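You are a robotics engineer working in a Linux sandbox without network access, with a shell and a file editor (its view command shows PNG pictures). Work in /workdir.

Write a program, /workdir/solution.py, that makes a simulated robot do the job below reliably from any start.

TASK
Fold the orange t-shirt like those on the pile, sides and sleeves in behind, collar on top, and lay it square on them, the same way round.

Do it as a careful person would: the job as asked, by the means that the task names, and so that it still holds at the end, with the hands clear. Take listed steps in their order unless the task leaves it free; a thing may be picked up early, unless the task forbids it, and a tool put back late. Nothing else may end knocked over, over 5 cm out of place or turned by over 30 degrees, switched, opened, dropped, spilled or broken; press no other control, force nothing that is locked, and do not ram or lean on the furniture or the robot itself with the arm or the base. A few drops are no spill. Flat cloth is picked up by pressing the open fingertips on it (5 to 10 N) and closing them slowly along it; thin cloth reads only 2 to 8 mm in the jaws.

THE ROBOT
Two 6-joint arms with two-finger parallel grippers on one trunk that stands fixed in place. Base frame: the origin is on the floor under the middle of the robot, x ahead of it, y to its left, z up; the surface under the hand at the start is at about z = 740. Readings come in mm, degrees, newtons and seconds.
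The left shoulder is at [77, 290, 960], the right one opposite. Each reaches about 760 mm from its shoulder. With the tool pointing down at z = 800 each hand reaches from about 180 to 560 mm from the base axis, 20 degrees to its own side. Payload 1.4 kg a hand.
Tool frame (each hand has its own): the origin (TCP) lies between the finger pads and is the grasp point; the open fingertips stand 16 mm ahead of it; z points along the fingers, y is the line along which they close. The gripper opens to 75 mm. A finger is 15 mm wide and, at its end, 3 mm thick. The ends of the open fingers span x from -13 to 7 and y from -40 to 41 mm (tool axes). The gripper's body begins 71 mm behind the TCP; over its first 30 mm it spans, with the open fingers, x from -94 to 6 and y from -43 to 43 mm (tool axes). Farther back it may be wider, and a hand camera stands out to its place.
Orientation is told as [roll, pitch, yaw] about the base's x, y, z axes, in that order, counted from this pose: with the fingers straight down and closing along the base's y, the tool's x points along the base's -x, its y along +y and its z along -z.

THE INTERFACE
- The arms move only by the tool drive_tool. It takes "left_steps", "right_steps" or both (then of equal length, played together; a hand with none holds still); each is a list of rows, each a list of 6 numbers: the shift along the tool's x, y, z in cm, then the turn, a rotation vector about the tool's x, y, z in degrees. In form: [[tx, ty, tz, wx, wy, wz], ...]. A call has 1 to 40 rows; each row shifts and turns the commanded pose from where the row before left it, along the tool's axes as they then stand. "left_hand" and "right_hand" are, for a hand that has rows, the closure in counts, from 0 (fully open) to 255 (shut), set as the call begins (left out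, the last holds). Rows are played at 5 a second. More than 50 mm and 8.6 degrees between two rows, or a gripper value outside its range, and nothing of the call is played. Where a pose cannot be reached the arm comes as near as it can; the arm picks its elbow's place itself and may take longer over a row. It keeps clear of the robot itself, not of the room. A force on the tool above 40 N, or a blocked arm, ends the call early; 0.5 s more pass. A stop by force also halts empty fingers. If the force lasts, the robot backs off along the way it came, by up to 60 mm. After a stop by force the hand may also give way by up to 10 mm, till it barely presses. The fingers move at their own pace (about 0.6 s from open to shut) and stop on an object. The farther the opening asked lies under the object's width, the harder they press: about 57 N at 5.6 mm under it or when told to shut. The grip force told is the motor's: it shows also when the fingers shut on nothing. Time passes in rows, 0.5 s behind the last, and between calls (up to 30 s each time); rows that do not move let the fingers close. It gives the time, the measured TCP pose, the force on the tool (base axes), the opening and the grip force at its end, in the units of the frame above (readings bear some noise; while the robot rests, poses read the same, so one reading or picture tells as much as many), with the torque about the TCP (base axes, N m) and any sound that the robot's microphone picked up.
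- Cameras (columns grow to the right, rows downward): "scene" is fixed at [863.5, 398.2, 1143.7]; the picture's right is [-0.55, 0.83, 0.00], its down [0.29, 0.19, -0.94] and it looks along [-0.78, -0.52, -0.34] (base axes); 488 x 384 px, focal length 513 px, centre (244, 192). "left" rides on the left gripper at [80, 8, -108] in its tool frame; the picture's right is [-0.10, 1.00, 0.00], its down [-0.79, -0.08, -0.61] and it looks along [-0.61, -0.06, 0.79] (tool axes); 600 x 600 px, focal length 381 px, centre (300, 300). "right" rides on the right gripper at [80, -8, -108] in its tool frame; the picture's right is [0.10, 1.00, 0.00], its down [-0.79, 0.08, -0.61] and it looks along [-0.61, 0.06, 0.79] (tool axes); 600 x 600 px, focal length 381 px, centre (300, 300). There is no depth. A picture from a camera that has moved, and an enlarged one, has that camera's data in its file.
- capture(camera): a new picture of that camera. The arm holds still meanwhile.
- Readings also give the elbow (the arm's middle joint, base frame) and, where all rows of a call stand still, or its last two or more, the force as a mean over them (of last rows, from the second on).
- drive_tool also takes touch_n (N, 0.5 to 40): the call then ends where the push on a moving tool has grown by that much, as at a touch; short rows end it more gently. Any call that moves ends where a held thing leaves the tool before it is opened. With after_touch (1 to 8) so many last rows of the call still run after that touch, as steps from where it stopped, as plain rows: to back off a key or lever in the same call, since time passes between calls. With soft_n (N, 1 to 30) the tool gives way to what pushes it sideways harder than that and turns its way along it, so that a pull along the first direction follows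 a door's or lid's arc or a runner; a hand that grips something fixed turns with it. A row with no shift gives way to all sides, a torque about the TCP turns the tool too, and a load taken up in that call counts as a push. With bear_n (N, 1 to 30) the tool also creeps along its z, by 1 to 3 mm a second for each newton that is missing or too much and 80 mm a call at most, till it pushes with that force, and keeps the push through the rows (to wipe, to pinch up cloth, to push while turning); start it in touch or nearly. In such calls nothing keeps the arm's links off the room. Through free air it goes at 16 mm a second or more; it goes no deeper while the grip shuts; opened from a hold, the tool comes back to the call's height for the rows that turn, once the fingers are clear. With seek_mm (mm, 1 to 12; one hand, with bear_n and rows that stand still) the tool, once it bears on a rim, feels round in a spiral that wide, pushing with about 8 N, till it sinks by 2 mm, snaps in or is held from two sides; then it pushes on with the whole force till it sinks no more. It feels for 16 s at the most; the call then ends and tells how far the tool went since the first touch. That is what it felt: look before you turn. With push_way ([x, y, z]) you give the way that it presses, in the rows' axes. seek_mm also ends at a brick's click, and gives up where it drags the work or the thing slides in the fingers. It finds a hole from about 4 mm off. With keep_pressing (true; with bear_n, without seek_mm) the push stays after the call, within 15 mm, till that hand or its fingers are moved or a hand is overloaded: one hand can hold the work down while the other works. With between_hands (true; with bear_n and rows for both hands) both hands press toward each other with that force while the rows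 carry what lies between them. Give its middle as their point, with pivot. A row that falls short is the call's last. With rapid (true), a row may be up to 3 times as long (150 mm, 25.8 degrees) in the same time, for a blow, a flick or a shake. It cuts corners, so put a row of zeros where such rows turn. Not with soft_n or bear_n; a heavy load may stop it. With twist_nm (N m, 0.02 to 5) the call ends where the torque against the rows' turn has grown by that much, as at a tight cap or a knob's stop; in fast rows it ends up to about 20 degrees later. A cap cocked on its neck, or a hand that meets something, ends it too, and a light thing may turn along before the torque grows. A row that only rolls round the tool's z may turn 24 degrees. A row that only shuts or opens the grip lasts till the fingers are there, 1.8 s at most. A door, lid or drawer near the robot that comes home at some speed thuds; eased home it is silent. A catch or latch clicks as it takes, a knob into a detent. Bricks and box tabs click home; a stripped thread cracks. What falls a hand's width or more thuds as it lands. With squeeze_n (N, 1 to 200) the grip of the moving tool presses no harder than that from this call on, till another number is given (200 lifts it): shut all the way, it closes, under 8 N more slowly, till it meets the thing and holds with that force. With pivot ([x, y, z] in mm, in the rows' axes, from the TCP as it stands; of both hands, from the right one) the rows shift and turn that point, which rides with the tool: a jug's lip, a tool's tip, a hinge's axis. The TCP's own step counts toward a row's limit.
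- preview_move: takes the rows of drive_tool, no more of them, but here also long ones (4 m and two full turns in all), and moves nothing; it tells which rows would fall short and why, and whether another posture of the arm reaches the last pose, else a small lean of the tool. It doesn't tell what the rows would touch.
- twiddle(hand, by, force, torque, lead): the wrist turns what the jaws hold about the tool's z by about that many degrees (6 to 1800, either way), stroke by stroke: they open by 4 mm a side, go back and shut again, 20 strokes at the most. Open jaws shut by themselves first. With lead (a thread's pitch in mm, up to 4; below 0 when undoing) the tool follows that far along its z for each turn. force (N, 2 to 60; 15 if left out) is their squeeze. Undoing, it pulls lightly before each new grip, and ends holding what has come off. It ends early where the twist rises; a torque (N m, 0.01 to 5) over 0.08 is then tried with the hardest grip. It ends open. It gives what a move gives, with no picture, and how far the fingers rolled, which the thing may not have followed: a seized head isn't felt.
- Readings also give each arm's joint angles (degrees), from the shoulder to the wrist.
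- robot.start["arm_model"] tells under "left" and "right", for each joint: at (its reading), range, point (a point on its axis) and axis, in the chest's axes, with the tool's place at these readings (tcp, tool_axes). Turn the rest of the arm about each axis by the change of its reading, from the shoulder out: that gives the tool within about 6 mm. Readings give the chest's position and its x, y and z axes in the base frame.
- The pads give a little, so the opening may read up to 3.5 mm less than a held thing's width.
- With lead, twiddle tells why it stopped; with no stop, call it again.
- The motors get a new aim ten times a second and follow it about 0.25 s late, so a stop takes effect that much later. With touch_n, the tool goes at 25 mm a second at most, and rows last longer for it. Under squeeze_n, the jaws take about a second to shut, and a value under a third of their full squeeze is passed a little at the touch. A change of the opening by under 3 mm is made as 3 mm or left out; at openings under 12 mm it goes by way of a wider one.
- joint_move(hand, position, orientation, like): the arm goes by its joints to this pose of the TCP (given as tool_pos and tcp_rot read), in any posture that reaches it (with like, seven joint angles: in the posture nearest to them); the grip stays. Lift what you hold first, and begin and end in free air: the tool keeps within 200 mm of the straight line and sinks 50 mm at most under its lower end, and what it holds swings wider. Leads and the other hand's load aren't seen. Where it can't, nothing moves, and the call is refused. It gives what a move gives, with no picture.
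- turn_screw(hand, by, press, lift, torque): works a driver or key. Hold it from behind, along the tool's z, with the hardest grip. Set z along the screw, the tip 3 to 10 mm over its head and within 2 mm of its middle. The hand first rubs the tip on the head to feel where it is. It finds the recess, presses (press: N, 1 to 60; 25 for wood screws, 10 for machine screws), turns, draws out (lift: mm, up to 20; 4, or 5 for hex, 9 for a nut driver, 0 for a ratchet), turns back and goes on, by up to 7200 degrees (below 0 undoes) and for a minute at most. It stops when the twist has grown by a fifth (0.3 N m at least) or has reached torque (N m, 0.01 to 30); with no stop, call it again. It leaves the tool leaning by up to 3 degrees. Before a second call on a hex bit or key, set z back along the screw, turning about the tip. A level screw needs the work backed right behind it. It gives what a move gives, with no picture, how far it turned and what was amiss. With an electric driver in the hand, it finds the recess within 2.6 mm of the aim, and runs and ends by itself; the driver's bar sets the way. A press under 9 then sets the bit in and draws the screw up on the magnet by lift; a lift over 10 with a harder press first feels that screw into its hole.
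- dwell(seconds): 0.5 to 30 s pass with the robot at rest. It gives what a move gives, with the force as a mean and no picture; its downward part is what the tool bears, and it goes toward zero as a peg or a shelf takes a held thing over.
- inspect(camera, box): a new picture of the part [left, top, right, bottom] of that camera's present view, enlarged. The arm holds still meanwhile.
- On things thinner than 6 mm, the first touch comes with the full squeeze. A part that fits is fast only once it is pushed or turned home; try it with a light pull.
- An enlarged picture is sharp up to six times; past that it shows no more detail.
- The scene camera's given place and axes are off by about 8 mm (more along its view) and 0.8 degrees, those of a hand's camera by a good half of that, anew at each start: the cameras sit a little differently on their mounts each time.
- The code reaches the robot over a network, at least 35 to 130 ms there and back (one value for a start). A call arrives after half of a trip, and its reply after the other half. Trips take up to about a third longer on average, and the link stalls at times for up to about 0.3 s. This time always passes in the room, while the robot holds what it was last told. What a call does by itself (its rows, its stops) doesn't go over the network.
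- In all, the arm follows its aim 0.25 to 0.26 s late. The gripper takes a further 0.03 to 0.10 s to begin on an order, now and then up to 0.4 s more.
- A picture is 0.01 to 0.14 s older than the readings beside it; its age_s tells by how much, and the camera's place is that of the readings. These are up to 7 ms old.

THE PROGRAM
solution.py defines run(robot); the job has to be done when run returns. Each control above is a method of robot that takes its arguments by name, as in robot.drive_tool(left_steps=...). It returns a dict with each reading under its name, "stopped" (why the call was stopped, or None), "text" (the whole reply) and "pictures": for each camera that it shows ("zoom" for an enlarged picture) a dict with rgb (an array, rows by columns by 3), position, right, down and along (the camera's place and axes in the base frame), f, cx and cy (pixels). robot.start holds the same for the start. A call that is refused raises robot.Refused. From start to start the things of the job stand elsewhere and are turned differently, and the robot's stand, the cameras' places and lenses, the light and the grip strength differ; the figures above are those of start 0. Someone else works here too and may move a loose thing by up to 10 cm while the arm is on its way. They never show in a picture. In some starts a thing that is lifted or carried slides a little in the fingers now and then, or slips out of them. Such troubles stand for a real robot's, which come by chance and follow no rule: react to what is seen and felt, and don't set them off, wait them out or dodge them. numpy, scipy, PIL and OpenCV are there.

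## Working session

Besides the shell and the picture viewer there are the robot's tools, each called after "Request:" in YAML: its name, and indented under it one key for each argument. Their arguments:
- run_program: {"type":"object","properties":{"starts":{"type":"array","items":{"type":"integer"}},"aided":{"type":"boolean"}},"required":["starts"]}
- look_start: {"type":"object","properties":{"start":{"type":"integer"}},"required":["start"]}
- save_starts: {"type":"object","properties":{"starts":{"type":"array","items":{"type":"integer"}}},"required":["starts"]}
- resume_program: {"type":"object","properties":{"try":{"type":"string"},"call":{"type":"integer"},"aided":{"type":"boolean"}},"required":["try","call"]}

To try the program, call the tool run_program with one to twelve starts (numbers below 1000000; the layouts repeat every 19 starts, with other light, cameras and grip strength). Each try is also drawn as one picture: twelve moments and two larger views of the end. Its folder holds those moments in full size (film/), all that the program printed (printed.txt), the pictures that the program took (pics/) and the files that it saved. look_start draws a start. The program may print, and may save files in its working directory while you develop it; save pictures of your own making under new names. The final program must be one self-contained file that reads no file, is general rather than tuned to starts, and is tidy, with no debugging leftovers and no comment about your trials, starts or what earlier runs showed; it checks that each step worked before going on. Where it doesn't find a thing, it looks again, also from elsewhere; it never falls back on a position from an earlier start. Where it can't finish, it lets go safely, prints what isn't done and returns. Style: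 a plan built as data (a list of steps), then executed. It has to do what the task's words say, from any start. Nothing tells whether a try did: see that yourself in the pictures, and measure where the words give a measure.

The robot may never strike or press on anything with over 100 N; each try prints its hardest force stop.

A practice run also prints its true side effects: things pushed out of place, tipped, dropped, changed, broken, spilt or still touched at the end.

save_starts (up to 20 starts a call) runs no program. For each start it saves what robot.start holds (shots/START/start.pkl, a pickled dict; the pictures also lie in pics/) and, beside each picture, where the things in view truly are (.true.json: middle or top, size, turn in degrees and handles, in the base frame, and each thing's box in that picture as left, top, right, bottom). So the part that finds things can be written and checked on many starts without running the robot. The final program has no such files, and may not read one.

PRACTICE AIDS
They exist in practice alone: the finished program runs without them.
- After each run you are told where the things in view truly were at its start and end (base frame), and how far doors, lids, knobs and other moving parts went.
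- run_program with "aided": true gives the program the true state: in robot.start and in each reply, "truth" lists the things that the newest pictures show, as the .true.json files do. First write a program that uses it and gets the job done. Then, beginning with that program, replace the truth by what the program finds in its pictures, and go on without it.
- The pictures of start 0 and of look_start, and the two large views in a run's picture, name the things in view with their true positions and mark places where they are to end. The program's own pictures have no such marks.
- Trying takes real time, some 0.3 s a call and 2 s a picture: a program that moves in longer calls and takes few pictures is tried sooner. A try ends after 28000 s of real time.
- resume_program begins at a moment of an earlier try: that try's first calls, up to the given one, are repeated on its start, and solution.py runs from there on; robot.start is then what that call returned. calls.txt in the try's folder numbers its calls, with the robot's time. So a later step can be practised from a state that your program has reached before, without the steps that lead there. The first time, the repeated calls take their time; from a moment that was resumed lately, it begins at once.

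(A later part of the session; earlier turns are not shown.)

```bash
cd /workdir; cat src/carry.py src/plan.py
```

```text
# ---------------------------------------------------------------- handling cloth

STIFFNESS = np.array([100.0, 100.0, 135.0, 50.0, 35.0, 35.0])      # of the joints, N m a radian
PINCH_FORCE, LEAST_CLOTH = 6.5, 0.7
PARKED = np.array([-70.0, -22.0, 100.0, 78.0, 90.0, 0.0])


def shifted(hand, joints, shift):
    place, axes = pose_of(hand, joints)
    return joints_for(hand, place + shift, axes)


def pressed(hand, joints, force):
    """The joint angles to ask for, so that the soft arm presses down with that force at this pose."""
    rise = (pose_of(hand, joints + np.eye(6) * 0.1)[0] - pose_of(hand, joints)[0])[:, 2] / math.radians(0.1) / 1000
    return joints - np.degrees(rise * force / STIFFNESS)


def miss_of(rig, hand):
    """What the hand lacks of the place that it was sent to."""
    return np.clip(pose_of(hand, rig.joints(hand))[0] - rig.tip(hand), -15, 15)


def holds_cloth(rig, hand):
    return LEAST_CLOTH < rig.width(hand) < 17.0


def check_hold(rig, hands):
    for hand in hands:
        if not holds_cloth(rig, hand):
            raise Trouble(f"the {hand} hand holds no cloth")


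def pinch(rig, goals):
    """Presses the open fingertips on the cloth and shuts them."""
    rig.follow({hand: shifted(hand, joints, 24 * UP)[None] for hand, joints in goals.items()})
    skid = {hand: 9.0 * pose_of(hand, joints)[1][:, 2] * [1, 1, 0] for hand, joints in goals.items()}
    aims = {hand: shifted(hand, joints, miss_of(rig, hand) * [1, 1, 0.6] - skid[hand]) for hand, joints in goals.items()}
    rig.play({hand: np.array([shifted(hand, joints, 16 * UP), shifted(hand, joints, 5 * UP),
                              pressed(hand, joints, PINCH_FORCE / 2), pressed(hand, joints, PINCH_FORCE)])
              for hand, joints in aims.items()})
    rig.set_fingers(goals, 0.0)
    rig.play({hand: np.array([aims[hand], shifted(hand, joints, 10 * UP)]) for hand, joints in goals.items()})
    check_hold(rig, goals)


def pinch_margin(hand, places, yaw=None):
    """Roughly how far the places lie within the hand's reach for a pinch with about that yaw."""
    twist = 0.0 if yaw is None else np.abs(wrap(yaw - outward(hand, places), 180)) - 15
    reach = np.interp(twist, [0, 30, 45, 60, 75, 90], [665, 648, 622, 592, 548, 518])
    from_trunk = trunk_distance(at_height(places, 860.0)) - 105
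    return np.minimum(reach - distance(hand, places), np.minimum(from_trunk, distance(hand, places) - 200))


def station(places, heights, care=0.0):
    """A stop on the hands' way, as their middle, the line between them and how much their yaw matters there."""
    heights = heights if isinstance(heights, dict) else dict.fromkeys(places, heights)
    ends = [at_height(places[hand], heights[hand]) for hand in HANDS if hand in places]
    line = ends[0] - ends[-1]
    return np.r_[np.mean(ends, 0), heading(line), norm(line[:2]), line[2], care]


def abreast(middle, angle, width):
    return {hand: middle + SIDE[hand] * way(angle) * width / 2 for hand in HANDS}


class Carry:
    """The way of one or both hands through stations; without twist the fingers close across the line between them.

    It begins with a pinch at the first station, unless the hands hold on already at the joint angles `held`.
    """

    def __init__(self, stations, floor, twist=0.0, hands=HANDS, held=None, rapid=0):
        self.stations = stations = np.array(stations)
        stations[:, 3] = np.unwrap(stations[:, 3], period=360)
        legs = np.abs(np.diff(stations, axis=0))
        self.marks = np.r_[0, np.cumsum(np.ceil((norm(legs[:, :3]) + legs[:, 4] / 2) / 90 + legs[:, 3] / 40 + 1e-6))].astype(int)
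        way_points = np.column_stack([np.interp(np.arange(self.marks[-1] + 1), self.marks, column) for column in stations.T])
        half = at_height(way(way_points[:, 3]) * way_points[:, 4:5], way_points[:, 5]) / 2
        paths = {hand: np.c_[way_points[:, :3] + SIDE[hand] * half, way_points[:, [3, 6]] + [twist, 0]] for hand in hands}
        plans, trouble = [], None
        for lead_in, pinches in [({hand: paths[hand][:1] for hand in hands}, [])] if held else self.approaches(paths):
            try:
                tracks, cost = plan_tracks({hand: np.vstack([lead_in[hand], path[1:], path[-1] + [0, 0, 55, 0, 0]])
                                            for hand, path in paths.items()}, floor, held, rapid)
            except Trouble as refusal:
                trouble = refusal
                continue
            plans.append((cost, tracks, pinches))
            if stations[0, 4] > 240:
                break
        if not plans:
            raise trouble
        self.cost, self.tracks, self.pinches = min(plans, key=lambda plan: plan[0])
        self.marks += self.pinches[-1][0] if self.pinches else 0
        self.at = self.marks[0] if self.pinches else -1

    @staticmethod
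    def approaches(paths):
        """Waypoints up to the first station, and who pinches at which: together, or in turn."""
        hover = np.array([0, 0, 55, 0, 0])
        yield {hand: [path[0] + hover, path[0]] for hand, path in paths.items()}, [(1, tuple(paths))]
        for first in paths if len(paths) == 2 else ():
            second, loose = OTHER[first], np.array([1, 1, 1, 1, 0.05])
            here, there = paths[first][0], paths[second][0]
            waiting = [there * loose + [0, SIDE[second] * aside, height, 0, 0] for aside, height in ((150, 150), (150, 150), (50, 90))]
            yield ({first: [here + hover, here] + [here * loose + [0, 0, 10, 0, 0]] * 3,
                    second: waiting + [there + hover, there]}, [(1, (first,)), (4, (second,))])

    def pick_up(self, rig, opening):
        rig.travel({hand: self.tracks[hand][0] if hand in self.tracks else PARKED for hand in HANDS}, opening)
        done = 0
        for index, hands in self.pinches:
            if index > done + 1:
                rig.follow({hand: track[np.r_[done + 1:index, index - (hand in hands)]] for hand, track in self.tracks.items()})
            pinch(rig, {hand: self.tracks[hand][index] for hand in hands})
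            done = index

    def go_to(self, rig, stop, speed=TRAVEL_SPEED):
        rig.follow({hand: track[self.at + 1:self.marks[stop] + 1] for hand, track in self.tracks.items()}, speed)
        self.at = self.marks[stop]
        check_hold(rig, self.tracks)

    def swing_to(self, rig, stop):
        """Goes through the stations up to that one, each in the time of one row."""
        rows = [mark for mark in self.marks if self.at < mark <= self.marks[stop]]
        rig.play({hand: track[rows] for hand, track in self.tracks.items()}, rapid=True)
        self.at = self.marks[stop]

    def lay_down(self, rig, opening=24.0):
        self.go_to(rig, -1)
        rig.set_fingers(self.tracks, opening)
        rig.follow({hand: track[-1:] for hand, track in self.tracks.items()})


def first_carry(options, *arguments):
    """The first of several lists of stations that the arms can follow."""
    trouble = Trouble("there is no way to take hold of the shirt")
    for stations in options:
        try:
            return Carry(stations, *arguments)
        except Trouble as refusal:
            trouble = refusal
    raise trouble



# ---------------------------------------------------------------- the plan

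Step = collections.namedtuple("Step", "aim action is_done tries")

PLAN = [
    Step("find the pile", Job.survey, lambda job: job.work_place is not None, 3),
    Step("find the shirt", Job.find_shirt, lambda job: job.shirt is not None, 10),
    Step("spread the shirt out, print up", Job.spread, Job.is_spread, 30),
    Step("fold one side and its sleeve in behind", Job.fold_first_side, lambda job: job.sides_are_folded(1), 12),
    Step("fold the other side and its sleeve in behind", Job.fold_second_side, lambda job: job.sides_are_folded(2), 9),
    Step("fold it in half and lay it square on the pile", Job.fold_and_lay, lambda job: job.laid, 5),
]


def run(robot):
    """Always goes on from the last step whose result is there to be seen."""
    job, tries = Job(robot), collections.Counter()
    while True:
        left = list(itertools.takewhile(lambda step: not step.is_done(job), PLAN[::-1]))[::-1]
        if not left or any(tries[step] >= step.tries for step in left):
            break
        tries[left[0]] += 1
        job.attempt(left[0].action)
    print("Not done: " + "; ".join(step.aim for step in left) if left else "The shirt lies folded on the pile.")
```

```bash
cd /workdir; cat src/kin.py src/rig.py
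```

```text
import collections
import itertools
import math

import cv2
import numpy as np
from scipy import ndimage
from scipy.spatial import cKDTree
from scipy.spatial.distance import cdist
from scipy.spatial.transform import Rotation

# ---------------------------------------------------------------- geometry (mm, degrees)

UP = np.array([0.0, 0.0, 1.0])


def norm(v):
    return np.linalg.norm(v, axis=-1)


def unit(v):
    v = np.asarray(v, float)
    return v / np.maximum(norm(v), 1e-9)[..., None]


def dot(a, b):
    return (a * b).sum(-1)


def wrap(angle, period=360.0):
    return (angle + period / 2) % period - period / 2


def heading(v):
    v = np.asarray(v, float)
    return np.degrees(np.arctan2(v[..., 1], v[..., 0]))


def way(angle):
    return np.stack([np.cos(np.radians(angle)), np.sin(np.radians(angle))], -1)


def across(v):
    return np.stack([-v[..., 1], v[..., 0]], -1)


def at_height(xy, z):
    xy = np.asarray(xy, float)[..., :2]
    return np.concatenate([xy, (np.zeros(xy.shape[:-1]) + z)[..., None]], -1)


def turn(vector):
    return Rotation.from_rotvec(np.asarray(vector, float), degrees=True).as_matrix()


def turn_of(matrix):
    return Rotation.from_matrix(matrix).as_rotvec(degrees=True)


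def grid(*axes):
    return np.stack(np.meshgrid(*axes, indexing="ij"), -1).reshape(-1, len(axes)).astype(float)


def disc(radius):
    size = 2 * int(round(radius)) + 1
    return cv2.getStructuringElement(cv2.MORPH_ELLIPSE, (size, size))


def blur(image, sigma):
    return cv2.GaussianBlur(np.asarray(image, np.float32), (0, 0), sigma)


# ---------------------------------------------------------------- the arms

HANDS = ("left", "right")
SIDE = {"left": 1.0, "right": -1.0}
OTHER = {"left": "right", "right": "left"}
BASE = {hand: np.array([60.0, 300.0 * SIDE[hand], 960.0]) for hand in HANDS}
DOWN = np.diag([-1.0, 1.0, -1.0])
LOW = np.array([-148.0, -60.0, 24.0, -88.0, 12.0, -118.0])
HIGH = np.array([173.0, 118.0, 165.0, 88.0, 168.0, 118.0])
UPPER_ARM, FOREARM, FOREARM_KINK, WRIST = 264.0, 252.2, 13.76, 74.0
TCP = np.array([43.9, 0.0, 166.3])            # from the wrist's centre, in tool axes
TIP = TCP + [3.0, 0.0, 16.0]                  # between the fingertips
LENS = TCP + [80.0, 0.0, -108.0]
FULL_OPENING = 75.0


def attitude(yaw, lean, roll=0.0):
    """Tool axes: fingers down, rolled about themselves, leaned forward, then turned by yaw."""
    angles = np.stack(np.broadcast_arrays(yaw, -np.asarray(lean, float), roll), -1)
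    matrix = Rotation.from_euler("ZYZ", angles.reshape(-1, 3), degrees=True).as_matrix()
    return (matrix @ DOWN).reshape(angles.shape[:-1] + (3, 3))


def links(hand, joints):
    """Shoulder, elbow, wrist joint, wrist centre and tool axes."""
    side = SIDE[hand]
    q = np.moveaxis(np.radians(joints), -1, 0)[..., None]
    out = np.concatenate([np.cos(q[0]), -side * np.sin(q[0]), 0 * q[0]], -1)

    def along(angle):
        return np.sin(angle) * out + np.cos(angle) * UP

    pitch = q[1] + q[2] + q[3]
    shoulder = BASE[hand] + 20.0 * out
    elbow = shoulder + UPPER_ARM * along(q[1])
    wrist = elbow + FOREARM * along(q[1] + q[2] - math.radians(FOREARM_KINK))
    swing = side * (q[4] - math.pi / 2)
    z = np.cos(swing) * along(pitch) + np.sin(swing) * np.cross(UP, out)
    back = -along(pitch - math.pi / 2)
    x = np.cos(q[5]) * back - side * np.sin(q[5]) * np.cross(z, back)
    return shoulder, elbow, wrist, wrist + WRIST * along(pitch), np.stack([x, np.cross(z, x), z], -1)


def pose_of(hand, joints, point=TIP):
    *_, centre, axes = links(hand, joints)
    return centre + axes @ point, axes


def joints_for(hand, place, axes, point=TIP):
    """Joint angles for a pose; out of reach the elbow comes out beyond its range."""
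    side = SIDE[hand]
    w = place - axes @ point - BASE[hand]
    out = unit(w * [1.0, 1.0, 0.0])
    x, z = axes[..., 0], axes[..., 2]
    pitch = np.arctan2(dot(z, out), z[..., 2]) % (2 * math.pi)
    swing = np.arcsin(np.clip(dot(z, np.cross(UP, out)), -1, 1))
    back = np.cos(pitch)[..., None] * out - np.sin(pitch)[..., None] * UP
    roll = np.arctan2(dot(np.cross(back, x), z), dot(back, x))
    u, v = dot(w, out) - 20.0 - WRIST * np.sin(pitch), w[..., 2] - WRIST * np.cos(pitch)
    bend = np.arccos(np.clip((u * u + v * v - UPPER_ARM ** 2 - FOREARM ** 2) / (2 * UPPER_ARM * FOREARM), -1, 1))
    lift = np.arctan2(u, v) - np.arctan2(FOREARM * np.sin(bend), UPPER_ARM + FOREARM * np.cos(bend))
    bend = bend + math.radians(FOREARM_KINK)
    return np.degrees(np.stack([-side * np.arctan2(out[..., 1], out[..., 0]), lift, bend, pitch - lift - bend,
                                math.pi / 2 + side * swing, -side * roll], -1))


def slack(joints):
    return np.minimum(joints - LOW, HIGH - joints).min(-1)


HAND_BALLS = np.array([[0, 0, 0, 42], [0, 0, 50, 36], [0, 0, 90, 48], [25, 35, 100, 26], [25, -35, 100, 26],
                       [-25, 35, 100, 26], [-25, -35, 100, 26], [35, 15, 135, 24], [35, -15, 135, 24],
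                       [44, 0, 165, 20], [75, 0, 50, 14], [130, 0, 50, 24]], float)
BALL_RADII = np.r_[[42.0] * 4, [40.0] * 4, HAND_BALLS[:, 3]]


def balls(hand, joints):
    """Centres of spheres (BALL_RADII) that wrap the arm, the gripper and its camera."""
    shoulder, elbow, wrist, centre, axes = links(hand, joints)
    arm = [a + (b - a) * k for a, b in ((shoulder, elbow), (elbow, wrist)) for k in (0.25, 0.5, 0.75, 1.0)]
    tool = centre[..., None, :] + np.einsum("...ij,kj->...ki", axes, HAND_BALLS[:, :3])
    return np.concatenate([np.stack(arm, -2), tool], -2)


def arms_gap(joints):
    a, b = (balls(hand, joints[hand]) for hand in HANDS)
    return (norm(a[..., :, None, :] - b[..., None, :, :]) - BALL_RADII[:, None] - BALL_RADII).min((-1, -2))


def trunk_distance(points):
    """Distance from the beam that carries the arms and from the post on it."""
    beam = norm(np.maximum(np.abs(points - [10.0, 0.0, 860.0]) - [135.0, 385.0, 35.0], 0))
    return np.minimum(beam, norm(points[..., :2]) - 45.0)


def trunk_gap(hand, joints):
    return (trunk_distance(balls(hand, joints)) - BALL_RADII)[..., 6:].min(-1)


def outward(hand, place):
    return heading(np.asarray(place)[..., :2] - BASE[hand][:2])


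def distance(hand, place):
    return norm(np.asarray(place)[..., :2] - BASE[hand][:2])


# ---------------------------------------------------------------- moving

class Trouble(Exception):
    """A step did not work out; the plan decides how to go on."""


ROW_TIME, ROW_TURN, TRAVEL_SPEED = 0.2, 7.4, 210.0
FRICTION_LAG = np.array([0.17, 0.55, 0.35, 0.25, 0.35, 0.35])
ARMS_GAP, TRUNK_GAP, FLOOR_GAP = 62.0, 42.0, 9.0
ATTITUDES = grid(np.arange(-180, 180, 15), [-62, -45, -30, -15, 0, 8, 16, 24, 31, 38, 44, 55, 67, 80, 95, 110], [0])
FAR_ATTITUDES = grid([-30, -15, -7, 0, 7, 15, 30], [62, 75, 86, 96, 106], np.arange(-88, 89, 22))
BULKY = np.r_[4:15, 18, 19]                   # the balls from the forearm on, without the fingers


def through(points, pieces=12):
    """A finely drawn polyline through the given points."""
    points = np.asarray(points, float)
    ticks = np.linspace(0, len(points) - 1, (len(points) - 1) * pieces + 1)
    return np.column_stack([np.interp(ticks, np.arange(len(points)), column) for column in points.T])


def rows_of(tracks, speed):
    """Resamples finely drawn joint tracks into rows that all hands play together."""
    span = 0.0
    for hand, track in tracks.items():
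        place, axes = pose_of(hand, track, TCP)
        turned = norm(turn_of(axes[:-1].transpose(0, 2, 1) @ axes[1:]))
        span = np.maximum(span, np.maximum(norm(np.diff(place, axis=0)) / (speed * ROW_TIME), turned / ROW_TURN))
    clock = np.r_[0.0, np.cumsum(span + 1e-6)]
    ticks = np.linspace(0, clock[-1], math.ceil(clock[-1]) + 1)[1:]
    return {hand: np.column_stack([np.interp(ticks, clock, q) for q in track.T]) for hand, track in tracks.items()}


class Postures:
    """The ways in which a hand can reach a waypoint: x, y, z, the wanted yaw and how much that matters."""

    def __init__(self, hand, waypoint, floor):
        far = FAR_ATTITUDES + [outward(hand, waypoint) - waypoint[3], 0, 0]
        twist, lean, roll = (np.vstack([ATTITUDES, far]) if distance(hand, waypoint) > 620 else ATTITUDES).T
        joints = joints_for(hand, waypoint[:3], attitude(waypoint[3] + twist, lean, roll))
        fits = np.flatnonzero(slack(joints) > 4.0)
        spheres = balls(hand, joints[fits])[:, BULKY]
        room = np.minimum((spheres[..., 2] - BALL_RADII[BULKY] - floor(spheres)).min(1) - FLOOR_GAP,
                          trunk_gap(hand, joints[fits]) - TRUNK_GAP)
        fits = fits[room > 0]
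        if not len(fits):
            raise Trouble(f"the {hand} hand cannot reach {np.round(waypoint[:3])}")
        self.joints = joints[fits]
        self.axes = links(hand, self.joints)[-1].reshape(-1, 9)
        self.spheres = balls(hand, self.joints)[:, 2:].astype(np.float32)
        strain = 0.1 * (lean[fits] / 45) ** 2 + np.abs(roll[fits]) / 200 + 0.5 / slack(self.joints)
        twists = [np.abs(wrap(twist + roll * np.abs(way(twist)[:, 1]) + flip))[fits] for flip in (0, 180)]
        self.costs = [strain + waypoint[4] * ((twist / 45) ** 2 + 2000 * (twist > 100)) for twist in twists]

    def gaps(self, other):
        apart = cdist(self.spheres.reshape(-1, 3), other.spheres.transpose(1, 0, 2).reshape(-1, 3))
        apart = (apart.reshape(self.spheres.shape[:2] + (-1,)) - BALL_RADII[2:, None]).min(1)
        return (apart.reshape(len(apart), -1, len(other.joints)) - BALL_RADII[2:, None]).min(1)

    def steps_from(self, other, rapid):
        too_far = rapid and cdist(self.axes, other.axes) > math.sqrt(8) * math.sin(math.radians(25.4 / 2))
        return (cdist(self.joints, other.joints, "sqeuclidean") / 45 ** 2 + 20 * too_far).astype(np.float32)


def plan_tracks(paths, floor, start=None, rapid=0):
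    """The cheapest joint tracks along the hands' waypoints that keep the arms apart, and their cost.

    Each of the last `rapid` legs is to fit into one rapid row.
    """
    options = [[Postures(hand, waypoint, floor) for waypoint in path] for hand, path in paths.items()]
    for hand, line in zip(paths if start else (), options):
        line[0].costs = [cost + (norm(line[0].joints - start[hand]) / 20) ** 2 for cost in line[0].costs]
    crowding = [np.maximum(0, ARMS_GAP - both[0].gaps(both[1])) ** 2 / 12 if len(both) == 2 else 0.0
                for both in zip(*options)]
    steps = [[line[k].steps_from(line[k - 1], k >= len(line) - rapid) for k in range(1, len(line))] for line in options]
    best = None
    for flips in np.ndindex((2,) * len(paths)):
        totals = []
        for k, both in enumerate(zip(*options)):
            total = totals[-1] if k else 0.0
            if k and len(both) == 1:
                total = (steps[0][k - 1] + total).min(1)
            elif k:
                rows, columns = (np.argsort(total.min(axis))[:40] for axis in (1, 0))
                total = (steps[0][k - 1][:, rows, None] + total[np.ix_(rows, columns)]).min(1)
                total = (total[:, :, None] + steps[1][k - 1].T[columns]).min(1)
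            totals.append(total + crowding[k] + sum(np.ix_(*(one.costs[flip] for one, flip in zip(both, flips)))))
        if best is None or totals[-1].min() < best[-1].min():
            best = totals
    if best[-1].min() > 100:
        raise Trouble("the hands would wring the cloth or meet each other")
    picks = []
    for k in reversed(range(len(best))):
        onward = sum(np.ix_(*(line[k][pick] for line, pick in zip(steps, picks[0])))) if picks else 0.0
        picks.insert(0, np.unravel_index((best[k] + onward).argmin(), best[k].shape))
    tracks = {hand: np.array([one.joints[pick[i]] for one, pick in zip(options[i], picks)]) for i, hand in enumerate(paths)}
    if len(tracks) == 2 and arms_gap({hand: through(track, 3) for hand, track in tracks.items()}).min() < ARMS_GAP - 12:
        raise Trouble("the arms would be in each other's way")
    return tracks, best[-1].min()


class Rig:
    """The robot, moved in calibrated coordinates."""

    def __init__(self, robot):
        self.robot, self.reply = robot, robot.start
        self.calibration = Calibration()
        self.order, self.aim, self.trend = {}, {}, {}
        self.take_readings_as_orders(HANDS)

    @property
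    def table_z(self):
        return self.calibration.table_z

    def read_pose(self, hand):
        axes = Rotation.from_euler("xyz", self.reply[hand + "_tcp_rot"], degrees=True).as_matrix() @ DOWN
        return np.array(self.reply[hand + "_tool_pos"], float), axes

    def read_joints(self, hand):
        return joints_for(hand, *self.read_pose(hand), TCP)

    def corrected(self, hand, joints):
        return joints + self.calibration.joint_error(hand, joints)

    def joints(self, hand):
        """The true joint angles that the hand was last sent to."""
        return self.corrected(hand, self.aim[hand])

    def held(self, hands):
        return {hand: self.joints(hand) for hand in hands}

    def tip(self, hand):
        return pose_of(hand, self.corrected(hand, self.read_joints(hand)))[0]

    def width(self, hand):
        return self.reply[hand + "_gripper_width"]

    def force(self, hand):
        return np.array(self.reply.get(hand + "_mean force", self.reply[hand + "_ft_force"]), float)

    def take_readings_as_orders(self, hands):
        for hand in hands:
            self.order[hand], self.aim[hand], self.trend[hand] = self.read_pose(hand), self.read_joints(hand), np.zeros(6)

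    def step_to(self, hand, joints, stride):
        """The row that takes the hand's order to true joint angles, ahead of friction."""
        error = self.calibration.joint_error
        aim = joints - error(hand, joints - error(hand, joints))
        self.trend[hand], self.aim[hand] = np.clip(self.trend[hand] + aim - self.aim[hand], -1, 1), aim
        place, axes = self.order[hand]
        goal = pose_of(hand, np.clip(aim + FRICTION_LAG * self.trend[hand], LOW, HIGH), TCP)
        shift, turned = axes.T @ (goal[0] - place), turn_of(axes.T @ goal[1])
        share = 1 / max(1, norm(shift) / (49.8 * stride), norm(turned) / (8.55 * stride))
        self.order[hand] = place + axes @ shift * share, axes @ turn(turned * share)
        return (np.r_[shift / 10, turned] * share).tolist()

    def drive(self, steps, opening=None, **options):
        """Plays rows; False if one of them fell short."""
        for hand, rows in steps.items():
            options[hand + "_steps"] = rows
            if opening is not None:
                options[hand + "_hand"] = int(round(255 * (1 - opening / FULL_OPENING)))
        try:
            self.reply = self.robot.drive_tool(**options)
            fault = self.reply["stopped"]
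        except self.robot.Refused as refusal:
            fault = str(refusal)
        short = any("out of reach" in key for key in self.reply)
        if fault or short:
            self.take_readings_as_orders(steps)
        if fault:
            raise Trouble(f"a move was cut short: {fault}")
        return not short

    def play(self, rows, opening=None, **options):
        """Drives the hands through rows of joint angles, going on past a row that falls a little short."""
        count, first, shortfalls = len(next(iter(rows.values()))), 0, 0
        stride = 3 if options.get("rapid") else 1
        while first < count:
            batch = {hand: joints[first:first + 40] for hand, joints in rows.items()}
            if self.drive({hand: [self.step_to(hand, q, stride) for q in batch[hand]] for hand in rows}, opening, **options):
                first += 40
                continue
            shortfalls += 1
            first += 1 + sum(norm(batch[hand] - self.joints(hand)) for hand in rows).argmin()
            if shortfalls > 5:
                raise Trouble("the arms cannot follow their way")

    def follow(self, tracks, speed=TRAVEL_SPEED, opening=None, **options):
        """Drives the hands from where they are along tracks of joint angles."""
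        tracks = {hand: through(np.vstack([self.joints(hand), track]), 6) for hand, track in tracks.items()}
        self.play(rows_of(tracks, speed), opening, **options)

    def travel(self, goals, opening=None):
        """Takes empty hands to joint angles, keeping clear of each other, the trunk and the cloth."""
        now = {hand: self.joints(hand) for hand in HANDS}
        end = {hand: goals.get(hand, now[hand]) for hand in HANDS}
        best = None
        for detours in grid(range(4), range(4)).astype(int):
            tracks, gaps = {}, []
            for hand, detour in zip(HANDS, detours):
                middle = (now[hand] + end[hand]) / 2
                middle += ([0] * 6, [0, -12, -5, 0, 0, 0], [-18, -14, 0, 0, 0, 0], [-40, -25, 5, 0, 0, 0])[detour]
                tracks[hand] = through([now[hand], middle, end[hand]])
                low = (balls(hand, tracks[hand])[..., 2] - BALL_RADII).min(1)
                gaps += [trunk_gap(hand, tracks[hand]), 35.0 + low - min(low[0], low[-1], self.table_z + 110)]
            gaps.append(arms_gap(tracks) - 30.0)
            fault = sum(max(0.0, min(30.0, gap[0], gap[-1]) - gap.min()) for gap in gaps)
            if best is None or fault + detours.sum() < best[0]:
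                best = fault + detours.sum(), tracks
            if best[0] < 1:
                break
        self.play(rows_of(best[1], TRAVEL_SPEED), opening)

    def set_fingers(self, hands, opening):
        self.drive({hand: [[0.0] * 6] for hand in hands}, opening)

    def shot_of(self, hand, picture):
        shot = Shot(hand, picture, self.read_joints(hand))
        shot.hide_balls(balls(OTHER[hand], self.read_joints(OTHER[hand])), BALL_RADII + 8)
        self.calibration.add(shot, self.width(hand) > FULL_OPENING - 1)
        return shot

    def shoot(self, hand):
        return self.shot_of(hand, self.robot.capture(camera=hand)["pictures"][hand])
```

```bash
cd /workdir; cat src/look.py src/shirt.py
```

```text
# ---------------------------------------------------------------- looking at the table

CAMERA_AXES = np.array([[0.0, -0.79, -0.61], [1.0, 0.0, 0.0], [0.0, -0.61, 0.79]])


def view_quality(hand, joints, spots):
    """How well the hand's camera would see each spot, from 0 to 1."""
    lens, axes = pose_of(hand, joints, LENS)
    rays = spots - lens[:, None]
    v = rays @ (axes @ turn([0, 0, 5.7 * SIDE[hand]]) @ CAMERA_AXES)
    x, y = v[..., 0] / np.maximum(v[..., 2], 1), v[..., 1] / np.maximum(v[..., 2], 1)
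    seen = (np.abs(x) < 0.74) & (y > -0.74) & (y < -0.22 + np.maximum(np.abs(x) - 0.42, 0))
    return seen * (unit(rays)[..., 2] ** 2)


def viewpoint(rig, hand, spots, seen, other):
    """Joint angles from which the hand adds most to what is seen of the spots."""
    chance = np.random.default_rng(0)
    low, high = np.array([-100, -30, 45, 20, 35, -110]), np.array([85, 60, 120, 80, 145, 110])
    joints, now = chance.uniform(low, high, (1200, 6)), rig.joints(hand)
    for scatter in (12.0, 7.0, 4.0, 2.0):
        quality = view_quality(hand, joints, spots)
        tip = pose_of(hand, joints)[0]
        score = (np.maximum(quality, seen) + 0.25 * quality).mean(1) - np.abs(joints - now).max(1) / 1500
        score -= np.maximum(0, rig.table_z + 200 - tip[:, 2]) / 100
        top = np.argsort(-score)[:250]
        gap = np.minimum(arms_gap({hand: joints[top], OTHER[hand]: other}), trunk_gap(hand, joints[top]))
        best = joints[top[np.argsort(np.maximum(0, 70 - gap) / 100 - score[top])[:25]]]
        joints = np.r_[best, np.clip(np.repeat(best, 20, 0) + chance.normal(0, scatter, (500, 6)), low, high)]
    return best[0]


ASIDE = np.array([-5.0, -22.0, 100.0, 78.0, 90.0, 0.0])
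OVERLOOK = np.array([40.0, -15.0, 90.0, 80.0, 122.0, -110.0])


def look_at(rig, places):
    """One shot of the places from each hand."""
    spots = at_height(places, rig.table_z)
    first = min(HANDS, key=lambda hand: abs(distance(hand, spots.mean(0)) - 480))
    goals = {first: viewpoint(rig, first, spots, 0.0, ASIDE)}
    goals[OTHER[first]] = viewpoint(rig, OTHER[first], spots, view_quality(first, goals[first][None], spots), goals[first])
    rig.travel(goals, FULL_OPENING)
    return [shot for shot in map(rig.shoot, HANDS) if shot.trusted]


def around(centre, radius):
    offsets = grid(np.linspace(-1, 1, 9), np.linspace(-1, 1, 9))
    return np.asarray(centre)[:2] + offsets[norm(offsets) < 1.1] * radius


class TopView:
    """Shots joined into one view from straight above, leaving out what a box with the hidden corners covers."""

    def __init__(self, shots, chart, z, hidden=None):
        self.chart = chart
        self.rgb = np.zeros(chart.shape + (3,), np.uint8)
        self.table, self.cloth = np.zeros(chart.shape, bool), np.zeros(chart.shape, bool)
        best = np.zeros(chart.shape, np.float32)
        for shot in shots:
            steep = shot.steepness() * (True if hidden is None else ~shot.silhouette(hidden))
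            kinds = np.dstack([*colours(shot.rgb), steep > 0]).astype(np.float32)
            rgb, steep, kinds = shot.laid_on(chart, z, shot.rgb, steep, kinds)
            inside = kinds[..., 2] > 0.99
            better = inside & (steep > best)
            self.rgb[better], best[better] = rgb[better], steep[better]
            self.cloth |= inside & (kinds[..., 0] > 0.5)
            self.table |= inside & (kinds[..., 1] > 0.5)
        self.cloth &= ~self.table
        self.seen = best > 0
        red, _, blue = cv2.split(blur(self.rgb, 0.8) + 1)
        patch = np.ones((int(36 / chart.step),) * 2, np.uint8)
        self.ink = (self.seen & ~self.table & (red < 0.72 * cv2.morphologyEx(red, cv2.MORPH_CLOSE, patch))
                    & (blue / red > 1.3 * cv2.morphologyEx(blue / red, cv2.MORPH_OPEN, patch)))


def chart_around(centre, radius, step=1.0):
    return Chart(np.asarray(centre) - radius, np.asarray(centre) + radius, step)


def parts_of(mask, chart, least_area):
    """The connected parts of a mask with their holes filled, largest first."""
    contours = cv2.findContours(mask.astype(np.uint8), cv2.RETR_EXTERNAL, cv2.CHAIN_APPROX_NONE)[0]
    return [cv2.fillPoly(np.zeros(mask.shape, np.uint8), [contour], 1) > 0
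            for contour in sorted(contours, key=cv2.contourArea, reverse=True)
            if cv2.contourArea(contour) * chart.step ** 2 > least_area]


class Table:
    """The table top, as far as it has been seen."""

    def __init__(self, shots, z):
        view = TopView(shots, TABLE_CHART, z)
        parts = parts_of(cv2.morphologyEx(view.table.astype(np.uint8), cv2.MORPH_OPEN, disc(4)), TABLE_CHART, 50000)
        if not parts:
            raise Trouble("the table is not to be seen")
        top = cv2.fillPoly(np.zeros(TABLE_CHART.shape, np.uint8), [cv2.convexHull(np.argwhere(parts[0].T))], 1)
        self.depth = (ndimage.distance_transform_edt(top) - ndimage.distance_transform_edt(1 - top)) * TABLE_CHART.step

    def inside(self, places):
        """How far the places lie inside the table's edge."""
        return TABLE_CHART.read(self.depth, places)


# ---------------------------------------------------------------- the shirt as seen from above
# Places on a shirt are (down, side): mm from the collar's tips toward the hem, and to the left of its middle.

def mirrored(half):
    half = np.array(half, float)
    return np.vstack([half, half[::-1] * [1, -1]])


OUTLINE = mirrored([[11, 0], [9, 38], [0, 54], [15, 66], [48, 134], [114, 248], [187, 200], [174, 161], [424, 157]])
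EYE = np.array([[101.0, 33.0], [131.0, 46.5], [131.0, 18.0]])
PRINT = [EYE, EYE * [1, -1], mirrored([[135, 0], [147, 6.5]]),
         mirrored([[164, 14], [171, 25], [160, 35], [153, 55], [183, 38], [192, 16], [183, 9]])]
PRINT_MIDDLE, MIDDLE = np.array([150.0, 0.0]), np.array([212.0, 0.0])
SHIRT_LENGTH, BODY_SIDE = 424.0, 158.0
STRIP_SIDE, RIM_STEP, PRINT_FOUND = 88.0, 5.0, 0.62


class Frame:
    """A shirt's own axes on the table; the heading points toward its collar."""

    def __init__(self, place, angle, own=(0.0, 0.0)):
        self.angle, self.up, self.left = float(angle), way(angle), across(way(angle))
        self.axes = np.array([-self.up, self.left])
        self.origin = np.asarray(place, float)[:2] - np.asarray(own) @ self.axes

    def place(self, own):
        return self.origin + np.asarray(own, float) @ self.axes

    def own(self, places):
        return (np.asarray(places)[..., :2] - self.origin) @ self.axes.T


def find_print(ink, chart):
    """The frame in which the chest print matches the dark pixels best, and how well (0 to 1)."""
    def stencil(angle, step):
        patch = Chart((-75 - step / 2,) * 2, (72, 72), step)
        frame = Frame((0, 0), angle, PRINT_MIDDLE)
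        return blur(sum(patch.fill(frame.place(shape)) for shape in PRINT), 2.0 / step)

    def best_of(image, high, step, angles):
        found = []
        for angle in angles:
            mark = stencil(angle, step)
            score = 2 * cv2.matchTemplate(image, mark, cv2.TM_CCORR) / (
                cv2.matchTemplate(image ** 2, np.ones_like(mark), cv2.TM_CCORR) + (mark ** 2).sum())
            found.append((score.max(), angle, high - 72 - step * np.array(np.unravel_index(score.argmax(), score.shape))))
        return max(found, key=lambda one: one[0])

    image, high = np.pad(blur(ink, 2.0 / chart.step), 100), chart.high + 100 * chart.step
    _, angle, place = best_of(image[::3, ::3], high, 3 * chart.step, range(0, 360, 8))
    row, column = np.maximum((high - place - 82) / chart.step, 0).astype(int)
    size = int(168 / chart.step)
    score, angle, place = best_of(image[row:row + size, column:column + size], high - chart.step * np.array([row, column]),
                                  chart.step, angle + np.arange(-7, 7.1, 0.5))
    return Frame(place, wrap(angle), PRINT_MIDDLE), float(score)


def rim_of(mask, chart):
    """Points round a mask's outer edge, evenly spaced, and the outward normal at each."""
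    contour = max(cv2.findContours(mask.astype(np.uint8), cv2.RETR_EXTERNAL, cv2.CHAIN_APPROX_NONE)[0], key=len)
    line = ndimage.gaussian_filter1d(chart.place(contour[:, 0]), 3.0 / chart.step, axis=0, mode="wrap")
    length = np.r_[0.0, np.cumsum(norm(np.diff(line, axis=0)))]
    points = np.column_stack([np.interp(np.arange(0, length[-1], RIM_STEP), length, column) for column in line.T])
    return points, -across(unit(np.roll(points, -1, 0) - np.roll(points, 1, 0)))


def turned(points, angle):
    return points @ np.array([way(angle), across(way(angle))])


def fit_outline(rim, normals, guess, folded):
    """The frame near the guess in which the rim best follows the outline of a flat shirt with those sides folded."""
    chart = chart_around((0, 0), 300)
    shape = chart.fill(Frame((0, 0), 0, MIDDLE).place(OUTLINE))
    for side in folded:
        shape &= side * chart.places()[..., 1] < STRIP_SIDE
    outline, outward_normals = rim_of(shape, chart)
    tree, place, angle = cKDTree(np.c_[rim, 25 * normals]), guess.place(MIDDLE), guess.angle
    for tolerance in (16.0, 12.0, 9.0, 9.0):
        arms = turned(outline, angle)
        gap, nearest = tree.query(np.c_[place + arms, 25 * turned(outward_normals, angle)])
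        weight, normal = np.exp(-0.5 * (gap / tolerance) ** 2), normals[nearest]
        slopes = np.c_[normal, np.radians(dot(across(arms), normal))]
        change = np.linalg.solve(slopes.T * weight @ slopes + 3 * np.eye(3),
                                 slopes.T * weight @ dot(rim[nearest] - place - arms, normal))
        place, angle = place + change[:2], angle + change[2]
    return Frame(place, wrap(angle), MIDDLE)


class Cloth:
    """One patch of orange cloth in a top view."""

    def __init__(self, view, mask, folded=()):
        self.view, self.chart, self.mask = view, view.chart, mask
        self.rim, self.normals = rim_of(mask, self.chart)
        self.middle = self.chart.place(np.argwhere(mask).mean(0)[::-1])
        self.depth = cv2.distanceTransform(mask.astype(np.uint8), cv2.DIST_L2, 5) * self.chart.step
        ink = view.ink & (self.depth > 8)
        self.front_up = ink.sum() * self.chart.step ** 2 > 600
        self.print_frame, self.print_score = find_print(ink, self.chart)
        self.frame = fit_outline(self.rim, self.normals, self.print_frame, folded) if self.print_score > PRINT_FOUND else None

    @property
    def print_offset(self):
        return self.frame.own(self.print_frame.place(PRINT_MIDDLE)) - PRINT_MIDDLE

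    def unseen_rim(self):
        return self.rim[~self.chart.read(self.view.seen, self.rim + 8 * self.normals)]

    def inset(self, depth):
        """Points that lie that far inside the rim."""
        return np.vstack([rim_of(part, self.chart)[0] for part in parts_of(self.depth > depth, self.chart, 100)])

    def span(self, frame, axis, at):
        """Where the cloth begins and ends along one axis of a frame, on a line at that value of the other."""
        own = np.moveaxis(np.meshgrid(np.arange(-330.0, 520.0), at + np.arange(-8, 9, 4)), 0, -1)
        inside = self.chart.read(self.mask, frame.place(own[..., ::-1] if axis else own))
        return np.median([line[on, 0][[0, -1]] if on.any() else [np.nan] * 2 for line, on in zip(own, inside)], 0)

    def ends(self, side):
        return self.span(self.frame, 0, side)

    def edge(self, side, down):
        """How far the cloth reaches out to one side (1 or -1)."""
        return side * self.span(self.frame, 1, down)[int(side > 0)]


def patches_of(view, table):
    """Masks of the patches of cloth on the table, largest first."""
    solid = cv2.morphologyEx(view.cloth.astype(np.uint8), cv2.MORPH_CLOSE, disc(14 / view.chart.step)) > 0
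    mask = (view.cloth | solid & ~view.table) & (table.inside(view.chart.places()) > -6)
    return parts_of(cv2.morphologyEx(mask.astype(np.uint8), cv2.MORPH_OPEN, disc(2)), view.chart, 6000)


def sightings(shots, guess, z):
    """The camera's place and the print's frame at that height for each shot that shows it, from the nearest on."""
    found = []
    for shot in sorted(shots, key=lambda shot: norm(shot.position[:2] - guess)):
        view = TopView([shot], chart_around(guess, 220), z)
        near_cloth = cv2.erode(cv2.dilate(view.cloth.astype(np.uint8), disc(20)), disc(28)) > 0
        frame, score = find_print(view.ink & near_cloth, view.chart)
        if score > PRINT_FOUND:
            found.append((shot.position, frame))
    return found


def locate_print(shots, guess, z):
    """The height near z at which the lines of sight to a print meet, and its frame there (None if none is seen)."""
    found = sightings(shots, guess, z)
    for _ in range(2):
        if len(found) > 1:
            spots = np.array([frame.place(PRINT_MIDDLE) for _, frame in found])
            lenses = np.array([lens for lens, _ in found])
            slants = (lenses[:, :2] - spots) / (lenses[:, 2:] - z)
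            slants -= slants.mean(0)
            z -= (slants * spots).sum() / ((slants ** 2).sum() + 0.01)
            found = sightings(shots, guess, z)
    return z, found[0][1] if found else None


class Pile:
    """The folded shirts: a box in the frame of the top one's print."""

    def __init__(self, shots, guess, table, table_z):
        self.bottom = table_z
        self.top, self.frame = locate_print(shots, guess, table_z + 35)
        if self.frame is None:
            raise Trouble("the pile is not to be seen")
        view, below = (TopView(shots, chart_around(guess, 260), z) for z in (self.top - 4, table_z + 8))
        view.table |= below.table
        view.cloth &= ~view.table
        face = Cloth(view, max(patches_of(view, table), key=lambda mask: view.chart.read(mask, self.frame.place(PRINT_MIDDLE))))
        self.box = np.array([np.mean([face.span(self.frame, 0, side) for side in (-50, 50)], 0),
                             np.mean([face.span(self.frame, 1, down) for down in (60, 120, 180)], 0)])
        if not (np.abs(self.gap(face.rim)).mean() < 7 and self.size.max() < 0.62 * SHIRT_LENGTH):
            raise Trouble("this cloth is not folded")

    def follow(self, shots):
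        """Takes note if the shots show that the pile has been shifted."""
        for _, frame in sightings(shots, self.middle, self.top)[:1]:
            shift, turn_by = norm(frame.place(PRINT_MIDDLE) - self.frame.place(PRINT_MIDDLE)), abs(wrap(frame.angle - self.frame.angle))
            if shift < 130 and turn_by < 30 and (shift > 10 or turn_by > 4):
                self.frame = frame

    @property
    def middle(self):
        return self.frame.place(self.box.mean(1))

    @property
    def size(self):
        return np.ptp(self.box, axis=1)

    def corners(self, margin):
        level = self.frame.place(grid(*(self.box + [-margin, margin])))
        return np.vstack([at_height(level, self.bottom), at_height(level, self.top)])

    def gap(self, places):
        """How far the places lie outside the pile."""
        out = np.abs(self.frame.own(places) - self.box.mean(1)) - self.size / 2
        return norm(np.maximum(out, 0)) + np.minimum(out.max(-1), 0)

    def floor(self, places):
        return np.where(self.gap(places) < 30, self.top, self.bottom)
```

```bash
cd /workdir; cat dev/mk.sh dev/r1.py dev/hooks.py dev/harness.py dev/sum.sh dev/folds.sh dev/lg.sh dev/ed.py; cat dev/t18.py dev/t17.py; ls dev; ls
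```

```text
cd /workdir; cat src/kin.py src/cal.py src/rig.py src/look.py src/shirt.py src/carry.py src/job.py src/plan.py dev/harness.py dev/hooks.py - > solution.py
@hook(Job,'fold_and_lay')
def _(old,s):
    old(s);s.laid=True
def run(robot):
    go(Job(robot),13)
# ---- dev hooks
START=int(os.getcwd().split('start')[-1].split('_')[0]) if 'start' in os.getcwd() else 0
VAR=START//19
class _P(pickle.Pickler):
    def persistent_id(s,o):
        if isinstance(o,type) and globals().get(o.__name__) is o and o.__module__==Rig.__module__: return ('cls',o.__name__)
        if isinstance(o,(Spy,Grain)): return ('none',)
class _U(pickle.Unpickler):
    def persistent_load(s,p): return globals()[p[1]] if p[0]=='cls' else None
def dump(o,f):
    import gzip
    with gzip.open(f,'wb',1) as g: _P(g).dump(o)
def undump(f):
    import gzip
    return _U(gzip.open(f)).load()
def save(job):
    r=job.rig.robot;c=job.rig.calibration;keep=[(s.rgb,s.clear) for s in c.shots];rp=job.rig.reply;job.rig.reply={k:v for k,v in rp.items() if k!='pictures'}
    for s in c.shots: s.rgb=None
    dump((job,r.calls,r.tr),f'state_{r.calls:03d}.pkl');job.rig.reply=rp
    for s,k in zip(c.shots,keep): s.rgb=k[0]
def load_state(run,call):
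    job,calls,tr=undump(f'/workdir/runs/{run}/state_{call:03d}.pkl');c=job.rig.calibration
    for s in c.shots: s.rgb=cv2.imread(s.file)
    c.grains=[Grain(s,c.table_z) for s in c.shots];return job,calls,tr
def resume(robot,run,call,folded=None):
    job,calls,tr=load_state(run,call);robot=job.rig.robot=Spy(robot);robot.calls=calls;robot.tr=tr;_RIG[0]=job.rig;_JOB[0]=job;job.folded=folded or job.folded;return job
_JOB=[None]
def hook(cls,name):
    def deco(f):
        old=getattr(cls,name);setattr(cls,name,lambda *a,**k:f(old,*a,**k))
    return deco
@hook(Rig,'shot_of')
def _(old,s,h,p):
    x=old(s,h,p);x.file=os.path.abspath(f'shot_{len(s.calibration.shots):03d}.png');cv2.imwrite(x.file,x.rgb);return x
@hook(Job,'__init__')
def _(old,s,robot):
    old(s,Spy(robot));_RIG[0]=s.rig;_JOB[0]=s
def draw(job,view,frame=None,name=''):
    im=view.rgb.copy();ch=view.chart;t=job.rig.robot.tr
    for p in grid(range(0,1000,100),range(-800,800,100)): cv2.drawMarker(im,tuple(ch.pixel(p).astype(int).tolist()),(0,0,255) if p[0]==500 and p[1]==0 else (0,0,0),0,8,2)
    if frame is not None: cv2.polylines(im,[ch.pixel(frame.place(OUTLINE)).astype(np.int32)],True,(0,0,255),1)
    if job.pile: cv2.polylines(im,[ch.pixel(job.pile.corners(0)[[0,1,3,2]]).astype(np.int32)],True,(255,255,0),1)
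    if t:
        for i,p in enumerate(t['own_corners']+[t['neck']]): cv2.putText(im,'hHsSn'[i],tuple((ch.pixel(p)+[-5,5]).astype(int).tolist()),0,.6,(255,255,255),2)
    show(im,f'{job.rig.robot.calls}{name}')
@hook(Job,'look')
def _(old,s,*a):
    old(s,*a);c=s.shirt;t=s.rig.robot.tr or {}
    log('LOOK',s.rig.robot.calls,_TAG[0][2:8],'mid',*((c.frame.place(MIDDLE),round(c.frame.angle)) if c.frame else (c.middle,)),'front',int(c.front_up),'print',round(c.print_score,2),'open',t.get('lies_open'),'top',t.get('top_z'),'held',s.edges_held[-1:],'band',int(s.band_is_flat()),
        *(['\n  ends',*[c.ends(b).round() for b in(-68,-54,0,54,68)],'edges',*[c.span(c.frame,1,a).round() for a in range(60,410,80)],'pr',c.frame.own(c.print_frame.place(PRINT_MIDDLE))] if c.frame else []))
    draw(s,c.view,c.frame,_TAG[0][2:8]);save(s)
@hook(Job,'survey')
def _(old,s):
    try: old(s)
    finally:
        p=s.pile
        if p: log('PILE',p.middle,p.frame.angle,p.box.ravel(),round(p.top,1),'table',round(s.z,1),'WORK',*((s.work_place.place(MIDDLE),s.work_place.angle) if s.work_place else ()))
        if not s.shirt: save(s)
@hook(Carry,'pick_up')
def _(old,s,rig,op):
    log('CARRY cost',round(float(s.cost),1),s.pinches)
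    for i in s.marks: log('   ',*[np.round(stance_of(h,t[i])).astype(int) for h,t in s.tracks.items()])
    old(s,rig,op);log('PICKED',[rig.width(h) for h in s.tracks])
def peek(rig,cams=('scene',)):
    for c in cams: show(rig.robot.capture(camera=c)['pictures'][c]['rgb'],'p'+c[0])
def final_view(job):
    draw(job,TopView(job.final,chart_around(job.pile.middle,200,.5),job.pile.top+12),None,'final');log('FINAL',job.rig.robot.tr)
def print(*a,**k): builtins.print(*a,**k);a and str(a[0]).startswith(('Trouble','Not done','The shirt')) and log('TROUBLE',*a)
def go(job,limit=9,until=None):
    for _ in range(limit):
        left=list(itertools.takewhile(lambda step: not step.is_done(job), PLAN[::-1]))[::-1]
        if not left or left[0].action is until: return True
        name=left[0].action.__name__
        tag(f"  {name.replace('fold_','').ljust(6,'_')} real {time.time()-_T0:.0f}")
        job.attempt(getattr(Job,name))
@hook(Job,'lies_square')
def _(old,s,shots):
    p=s.pile;h,f=locate_print(shots,p.middle,p.top+30);v=TopView(shots,chart_around(p.middle,260),p.top+15);rim=rim_of(patches_of(v,s.table)[0],v.chart)[0];o=p.frame.own(rim);r=old(s,shots)
    log('PACKET',r,'rise',round(h-p.top),*((p.frame.own(f.place(PRINT_MIDDLE))-PRINT_MIDDLE,wrap(f.angle-p.frame.angle)) if f else ()),'out',round(p.gap(rim).max()),'collar/right',p.box[:,0]-o.min(0),'fold/left',o.max(0)-p.box[:,1])
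    s.final=shots;final_view(s);save(s);return r

# ---- dev harness
import pickle,time,os,traceback,builtins
np.set_printoptions(suppress=True,linewidth=200,precision=1)
_T0=time.time(); _N=[0]; _TAG=['']; _RIG=[None]
def log(*a):
    with open('log.txt','a') as f: builtins.print(*a,file=f)
def tag(t): _TAG[0]=t; log('##',t)
def stance_of(hand, joints):
    place, axes = pose_of(hand, joints)
    yaw = heading(axes[:, 1]) - 90.0
    yaw = outward(hand, place) + wrap(yaw - outward(hand, place))
    return np.r_[place, yaw, math.degrees(math.atan2(axes[:2, 2] @ way(yaw), -axes[2, 2]))]
class Spy:
    def __init__(s,robot):
        s.r=robot;s.Refused=robot.Refused;s.start=robot.start;s.last=robot.start;s.calls=0;s.tr=None;s.note(s.start)
    def note(s,r):
        for t in r.get('truth') or []:
            if t['name'].startswith('orange'): s.tr=t
    def drive_tool(s,**k):
        r=s.r.drive_tool(**k);s.last=r;s.calls+=1;s.note(r)
        o=f"{s.calls} real {time.time()-_T0:.0f} sim {r['time_s']} {(r['stopped'] or '')[:90]}"
        for h in HANDS:
            if h+'_steps' in k:
                g=_RIG[0];g.reply=r
                o+=f" | {h[0]}{len(k[h+'_steps'])} {np.round(stance_of(h,g.corrected(h,g.read_joints(h)))).astype(int)} miss {np.round(pose_of(h,g.joints(h))[0]-g.tip(h)).astype(int)} F {g.force(h)} w {g.width(h)}"
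        log(o,*[f'{a}={b}' for a,b in k.items() if a[:4] not in('left','righ')],*[f'{a}: {b}' for a,b in r.items() if not a.startswith(('left_','right_','chest')) and 'joints allow' not in a and a not in('stopped','text','time_s','truth','pictures')])
        return r
    def keep(s,r,cam,key):
        s.calls+=1;s.note(r)
        return r
    def capture(s,camera): return s.keep(s.r.capture(camera=camera),camera,camera)
    def inspect(s,camera,box): return s.keep(s.r.inspect(camera=camera,box=box),camera,'zoom')
    def joint_move(s,**k):
        r=s.r.joint_move(**k);s.last=r;s.calls+=1;s.note(r);log(s.calls,'joint_move',r['time_s'],r[k['hand']+'_tool_pos'],k);return r
    def dwell(s,**k):
        r=s.r.dwell(**k);s.last=r;s.calls+=1;s.note(r);return r
_V=[0]
def show(im,name=''):
    cv2.imwrite(f'view_{_V[0]:02d}_{name}.png',im[:,:,::-1]);_V[0]+=1
# usage: sum.sh RUN  -> short log of each try
cd /workdir; for d in $(ls -d runs/$1* | sort -t t -k3 -n); do echo "=== $d"; grep -h "${2:-^LOOK\|^PILE\|^TROUBLE\|^PICKED\|^FINAL}" $d/log.txt | cut -c1-${W:-170}; done
cd /workdir; for d in $(ls -d runs/$1* | sort -t t -k3 -n); do echo == $d; grep -h -A1 "^LOOK [0-9]* \(first\|second\)" $d/log.txt | grep -v '^--' | paste - - | sed 's/front.*open//; s/top.*band/b/; s/\. / /g; s/\.\]/]/g; s/  */ /g; s/\[ /[/g; s/LOOK //; s/ mid//' | cut -c1-220;  grep -h '^TROUBLE\|^PACKET' $d/log.txt | sed 's/\. / /g; s/\.\]/]/g; s/  */ /g; s/\[ /[/g'; grep -A70 "^##   and_lay" $d/log.txt | grep PICKED; done
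# usage: lg.sh RUN_startN from to  -> log between call numbers
awk -v a=$2 -v b=$3 '/^[0-9]+ real/{n=$1} n>=a-3&&n<=b&&!(/^[0-9]+ real/&&n<a)' /workdir/runs/$1/log.txt | sed 's/real [0-9]* //; s/  */ /g; s/\[ /[/g; s/miss \[[^]]*\] //g' | cut -c1-${W:-200}
def sub(f,a,b):
    f='/workdir/'+f;s=open(f).read();assert s.count(a)==1,(f,a,s.count(a));open(f,'w').write(s.replace(a,b))
def cut(f,a,b,new=''):
    f='/workdir/'+f;s=open(f).read();i=s.index(a);j=s.index(b,i) if b else len(s);open(f,'w').write(s[:i]+new+s[j:])
exec(open('/workdir/dev/fake.py').read().split("if __name__")[0]);print=builtins.print
oc=Carry.__init__
def ci(s,st,*a,**k):
    print([ {h[0]:(p.round(),round(distance(h,p))) for h,p in abreast(x[:2],x[3],x[4]).items()} for x in st][:3])
    try: oc(s,st,*a,**k)
    except Trouble as e: print('  ',e);raise
    print('  cost',s.cost);raise Trouble('x')
Carry.__init__=ci;Job.spread=lambda s:None
for r,c,f in (('58',49,Job.fold_first_side),('59',93,Job.fold_second_side),('61',99,Job.fold_second_side)):
    j,_,tr=undump(f'/workdir/runs/031_start{r}/state_{c:03d}.pkl');print(r,fr(j.shirt.frame),fr(j.work_place));f(j)
exec(open('/workdir/dev/fake.py').read().split("if __name__")[0]);print=builtins.print
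for r,c in (('39',88),('55',124),('41',97)):
    j,_,tr=undump(f'/workdir/runs/027_start{r}/state_{c:03d}.pkl');shirt,pile=j.shirt,j.pile;print(r,pile.middle,pile.frame.angle,fr(shirt.frame))
    down = shirt.ends(0)[0] - 11 + pile.size[0] + 8
    places = {hand: shirt.frame.place([down, SIDE[hand] * (shirt.edge(SIDE[hand], down) - HALF_INSET)]) for hand in HANDS}
    lift = half_fold_way(places, j.z)
    for stops in(LAYING,SWINGING):
        st=laying_way(lift[-1][4],pile,stops);print([[round(distance(h,p)) for h,p in abreast(s[:2],s[3],s[4]).items()] for s in st])
        try: c=Carry(lift+st,pile.floor,rapid=9*(stops is SWINGING))
        except Trouble as e: print(e);continue
        print(c.cost)
        for i in c.marks: print('   ',*[(np.round(stance_of(h,t[i])).astype(int),t[i].round()) for h,t in c.tracks.items()])
arm0.py
cal1.py
cal2.py
dry.py
e2.py
e3.py
e4.py
e5.py
ed.py
fake.py
fin.py
folds.sh
harness.py
hooks.py
kin_old.py
last.sh
lg.sh
m0.pkl
m1.pkl
m11.pkl
m15.pkl
m17.pkl
m4.pkl
mk.sh
n0.pkl
n1.pkl
n11.pkl
n15.pkl
n17.pkl
n4.pkl
r1.py
r2.py
reach.py
reach2.py
rig_old.py
sheet.py
sk0.py
sk1.py
sk1_v1.py
src_v1
src_v2
src_v3
src_v4
src_v5
sum.sh
t1.py
t10.py
t11.py
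t12.py
t13.py
t14.py
t15.py
t16.py
t17.py
t18.py
t19.py
t2.py
t3.py
t4.py
t5.py
t6.py
t7.py
t8.py
t9.py
tips.py
u.py
views.py
x3.py
dev
pics
runs
shots
solution.py
src
start0
```

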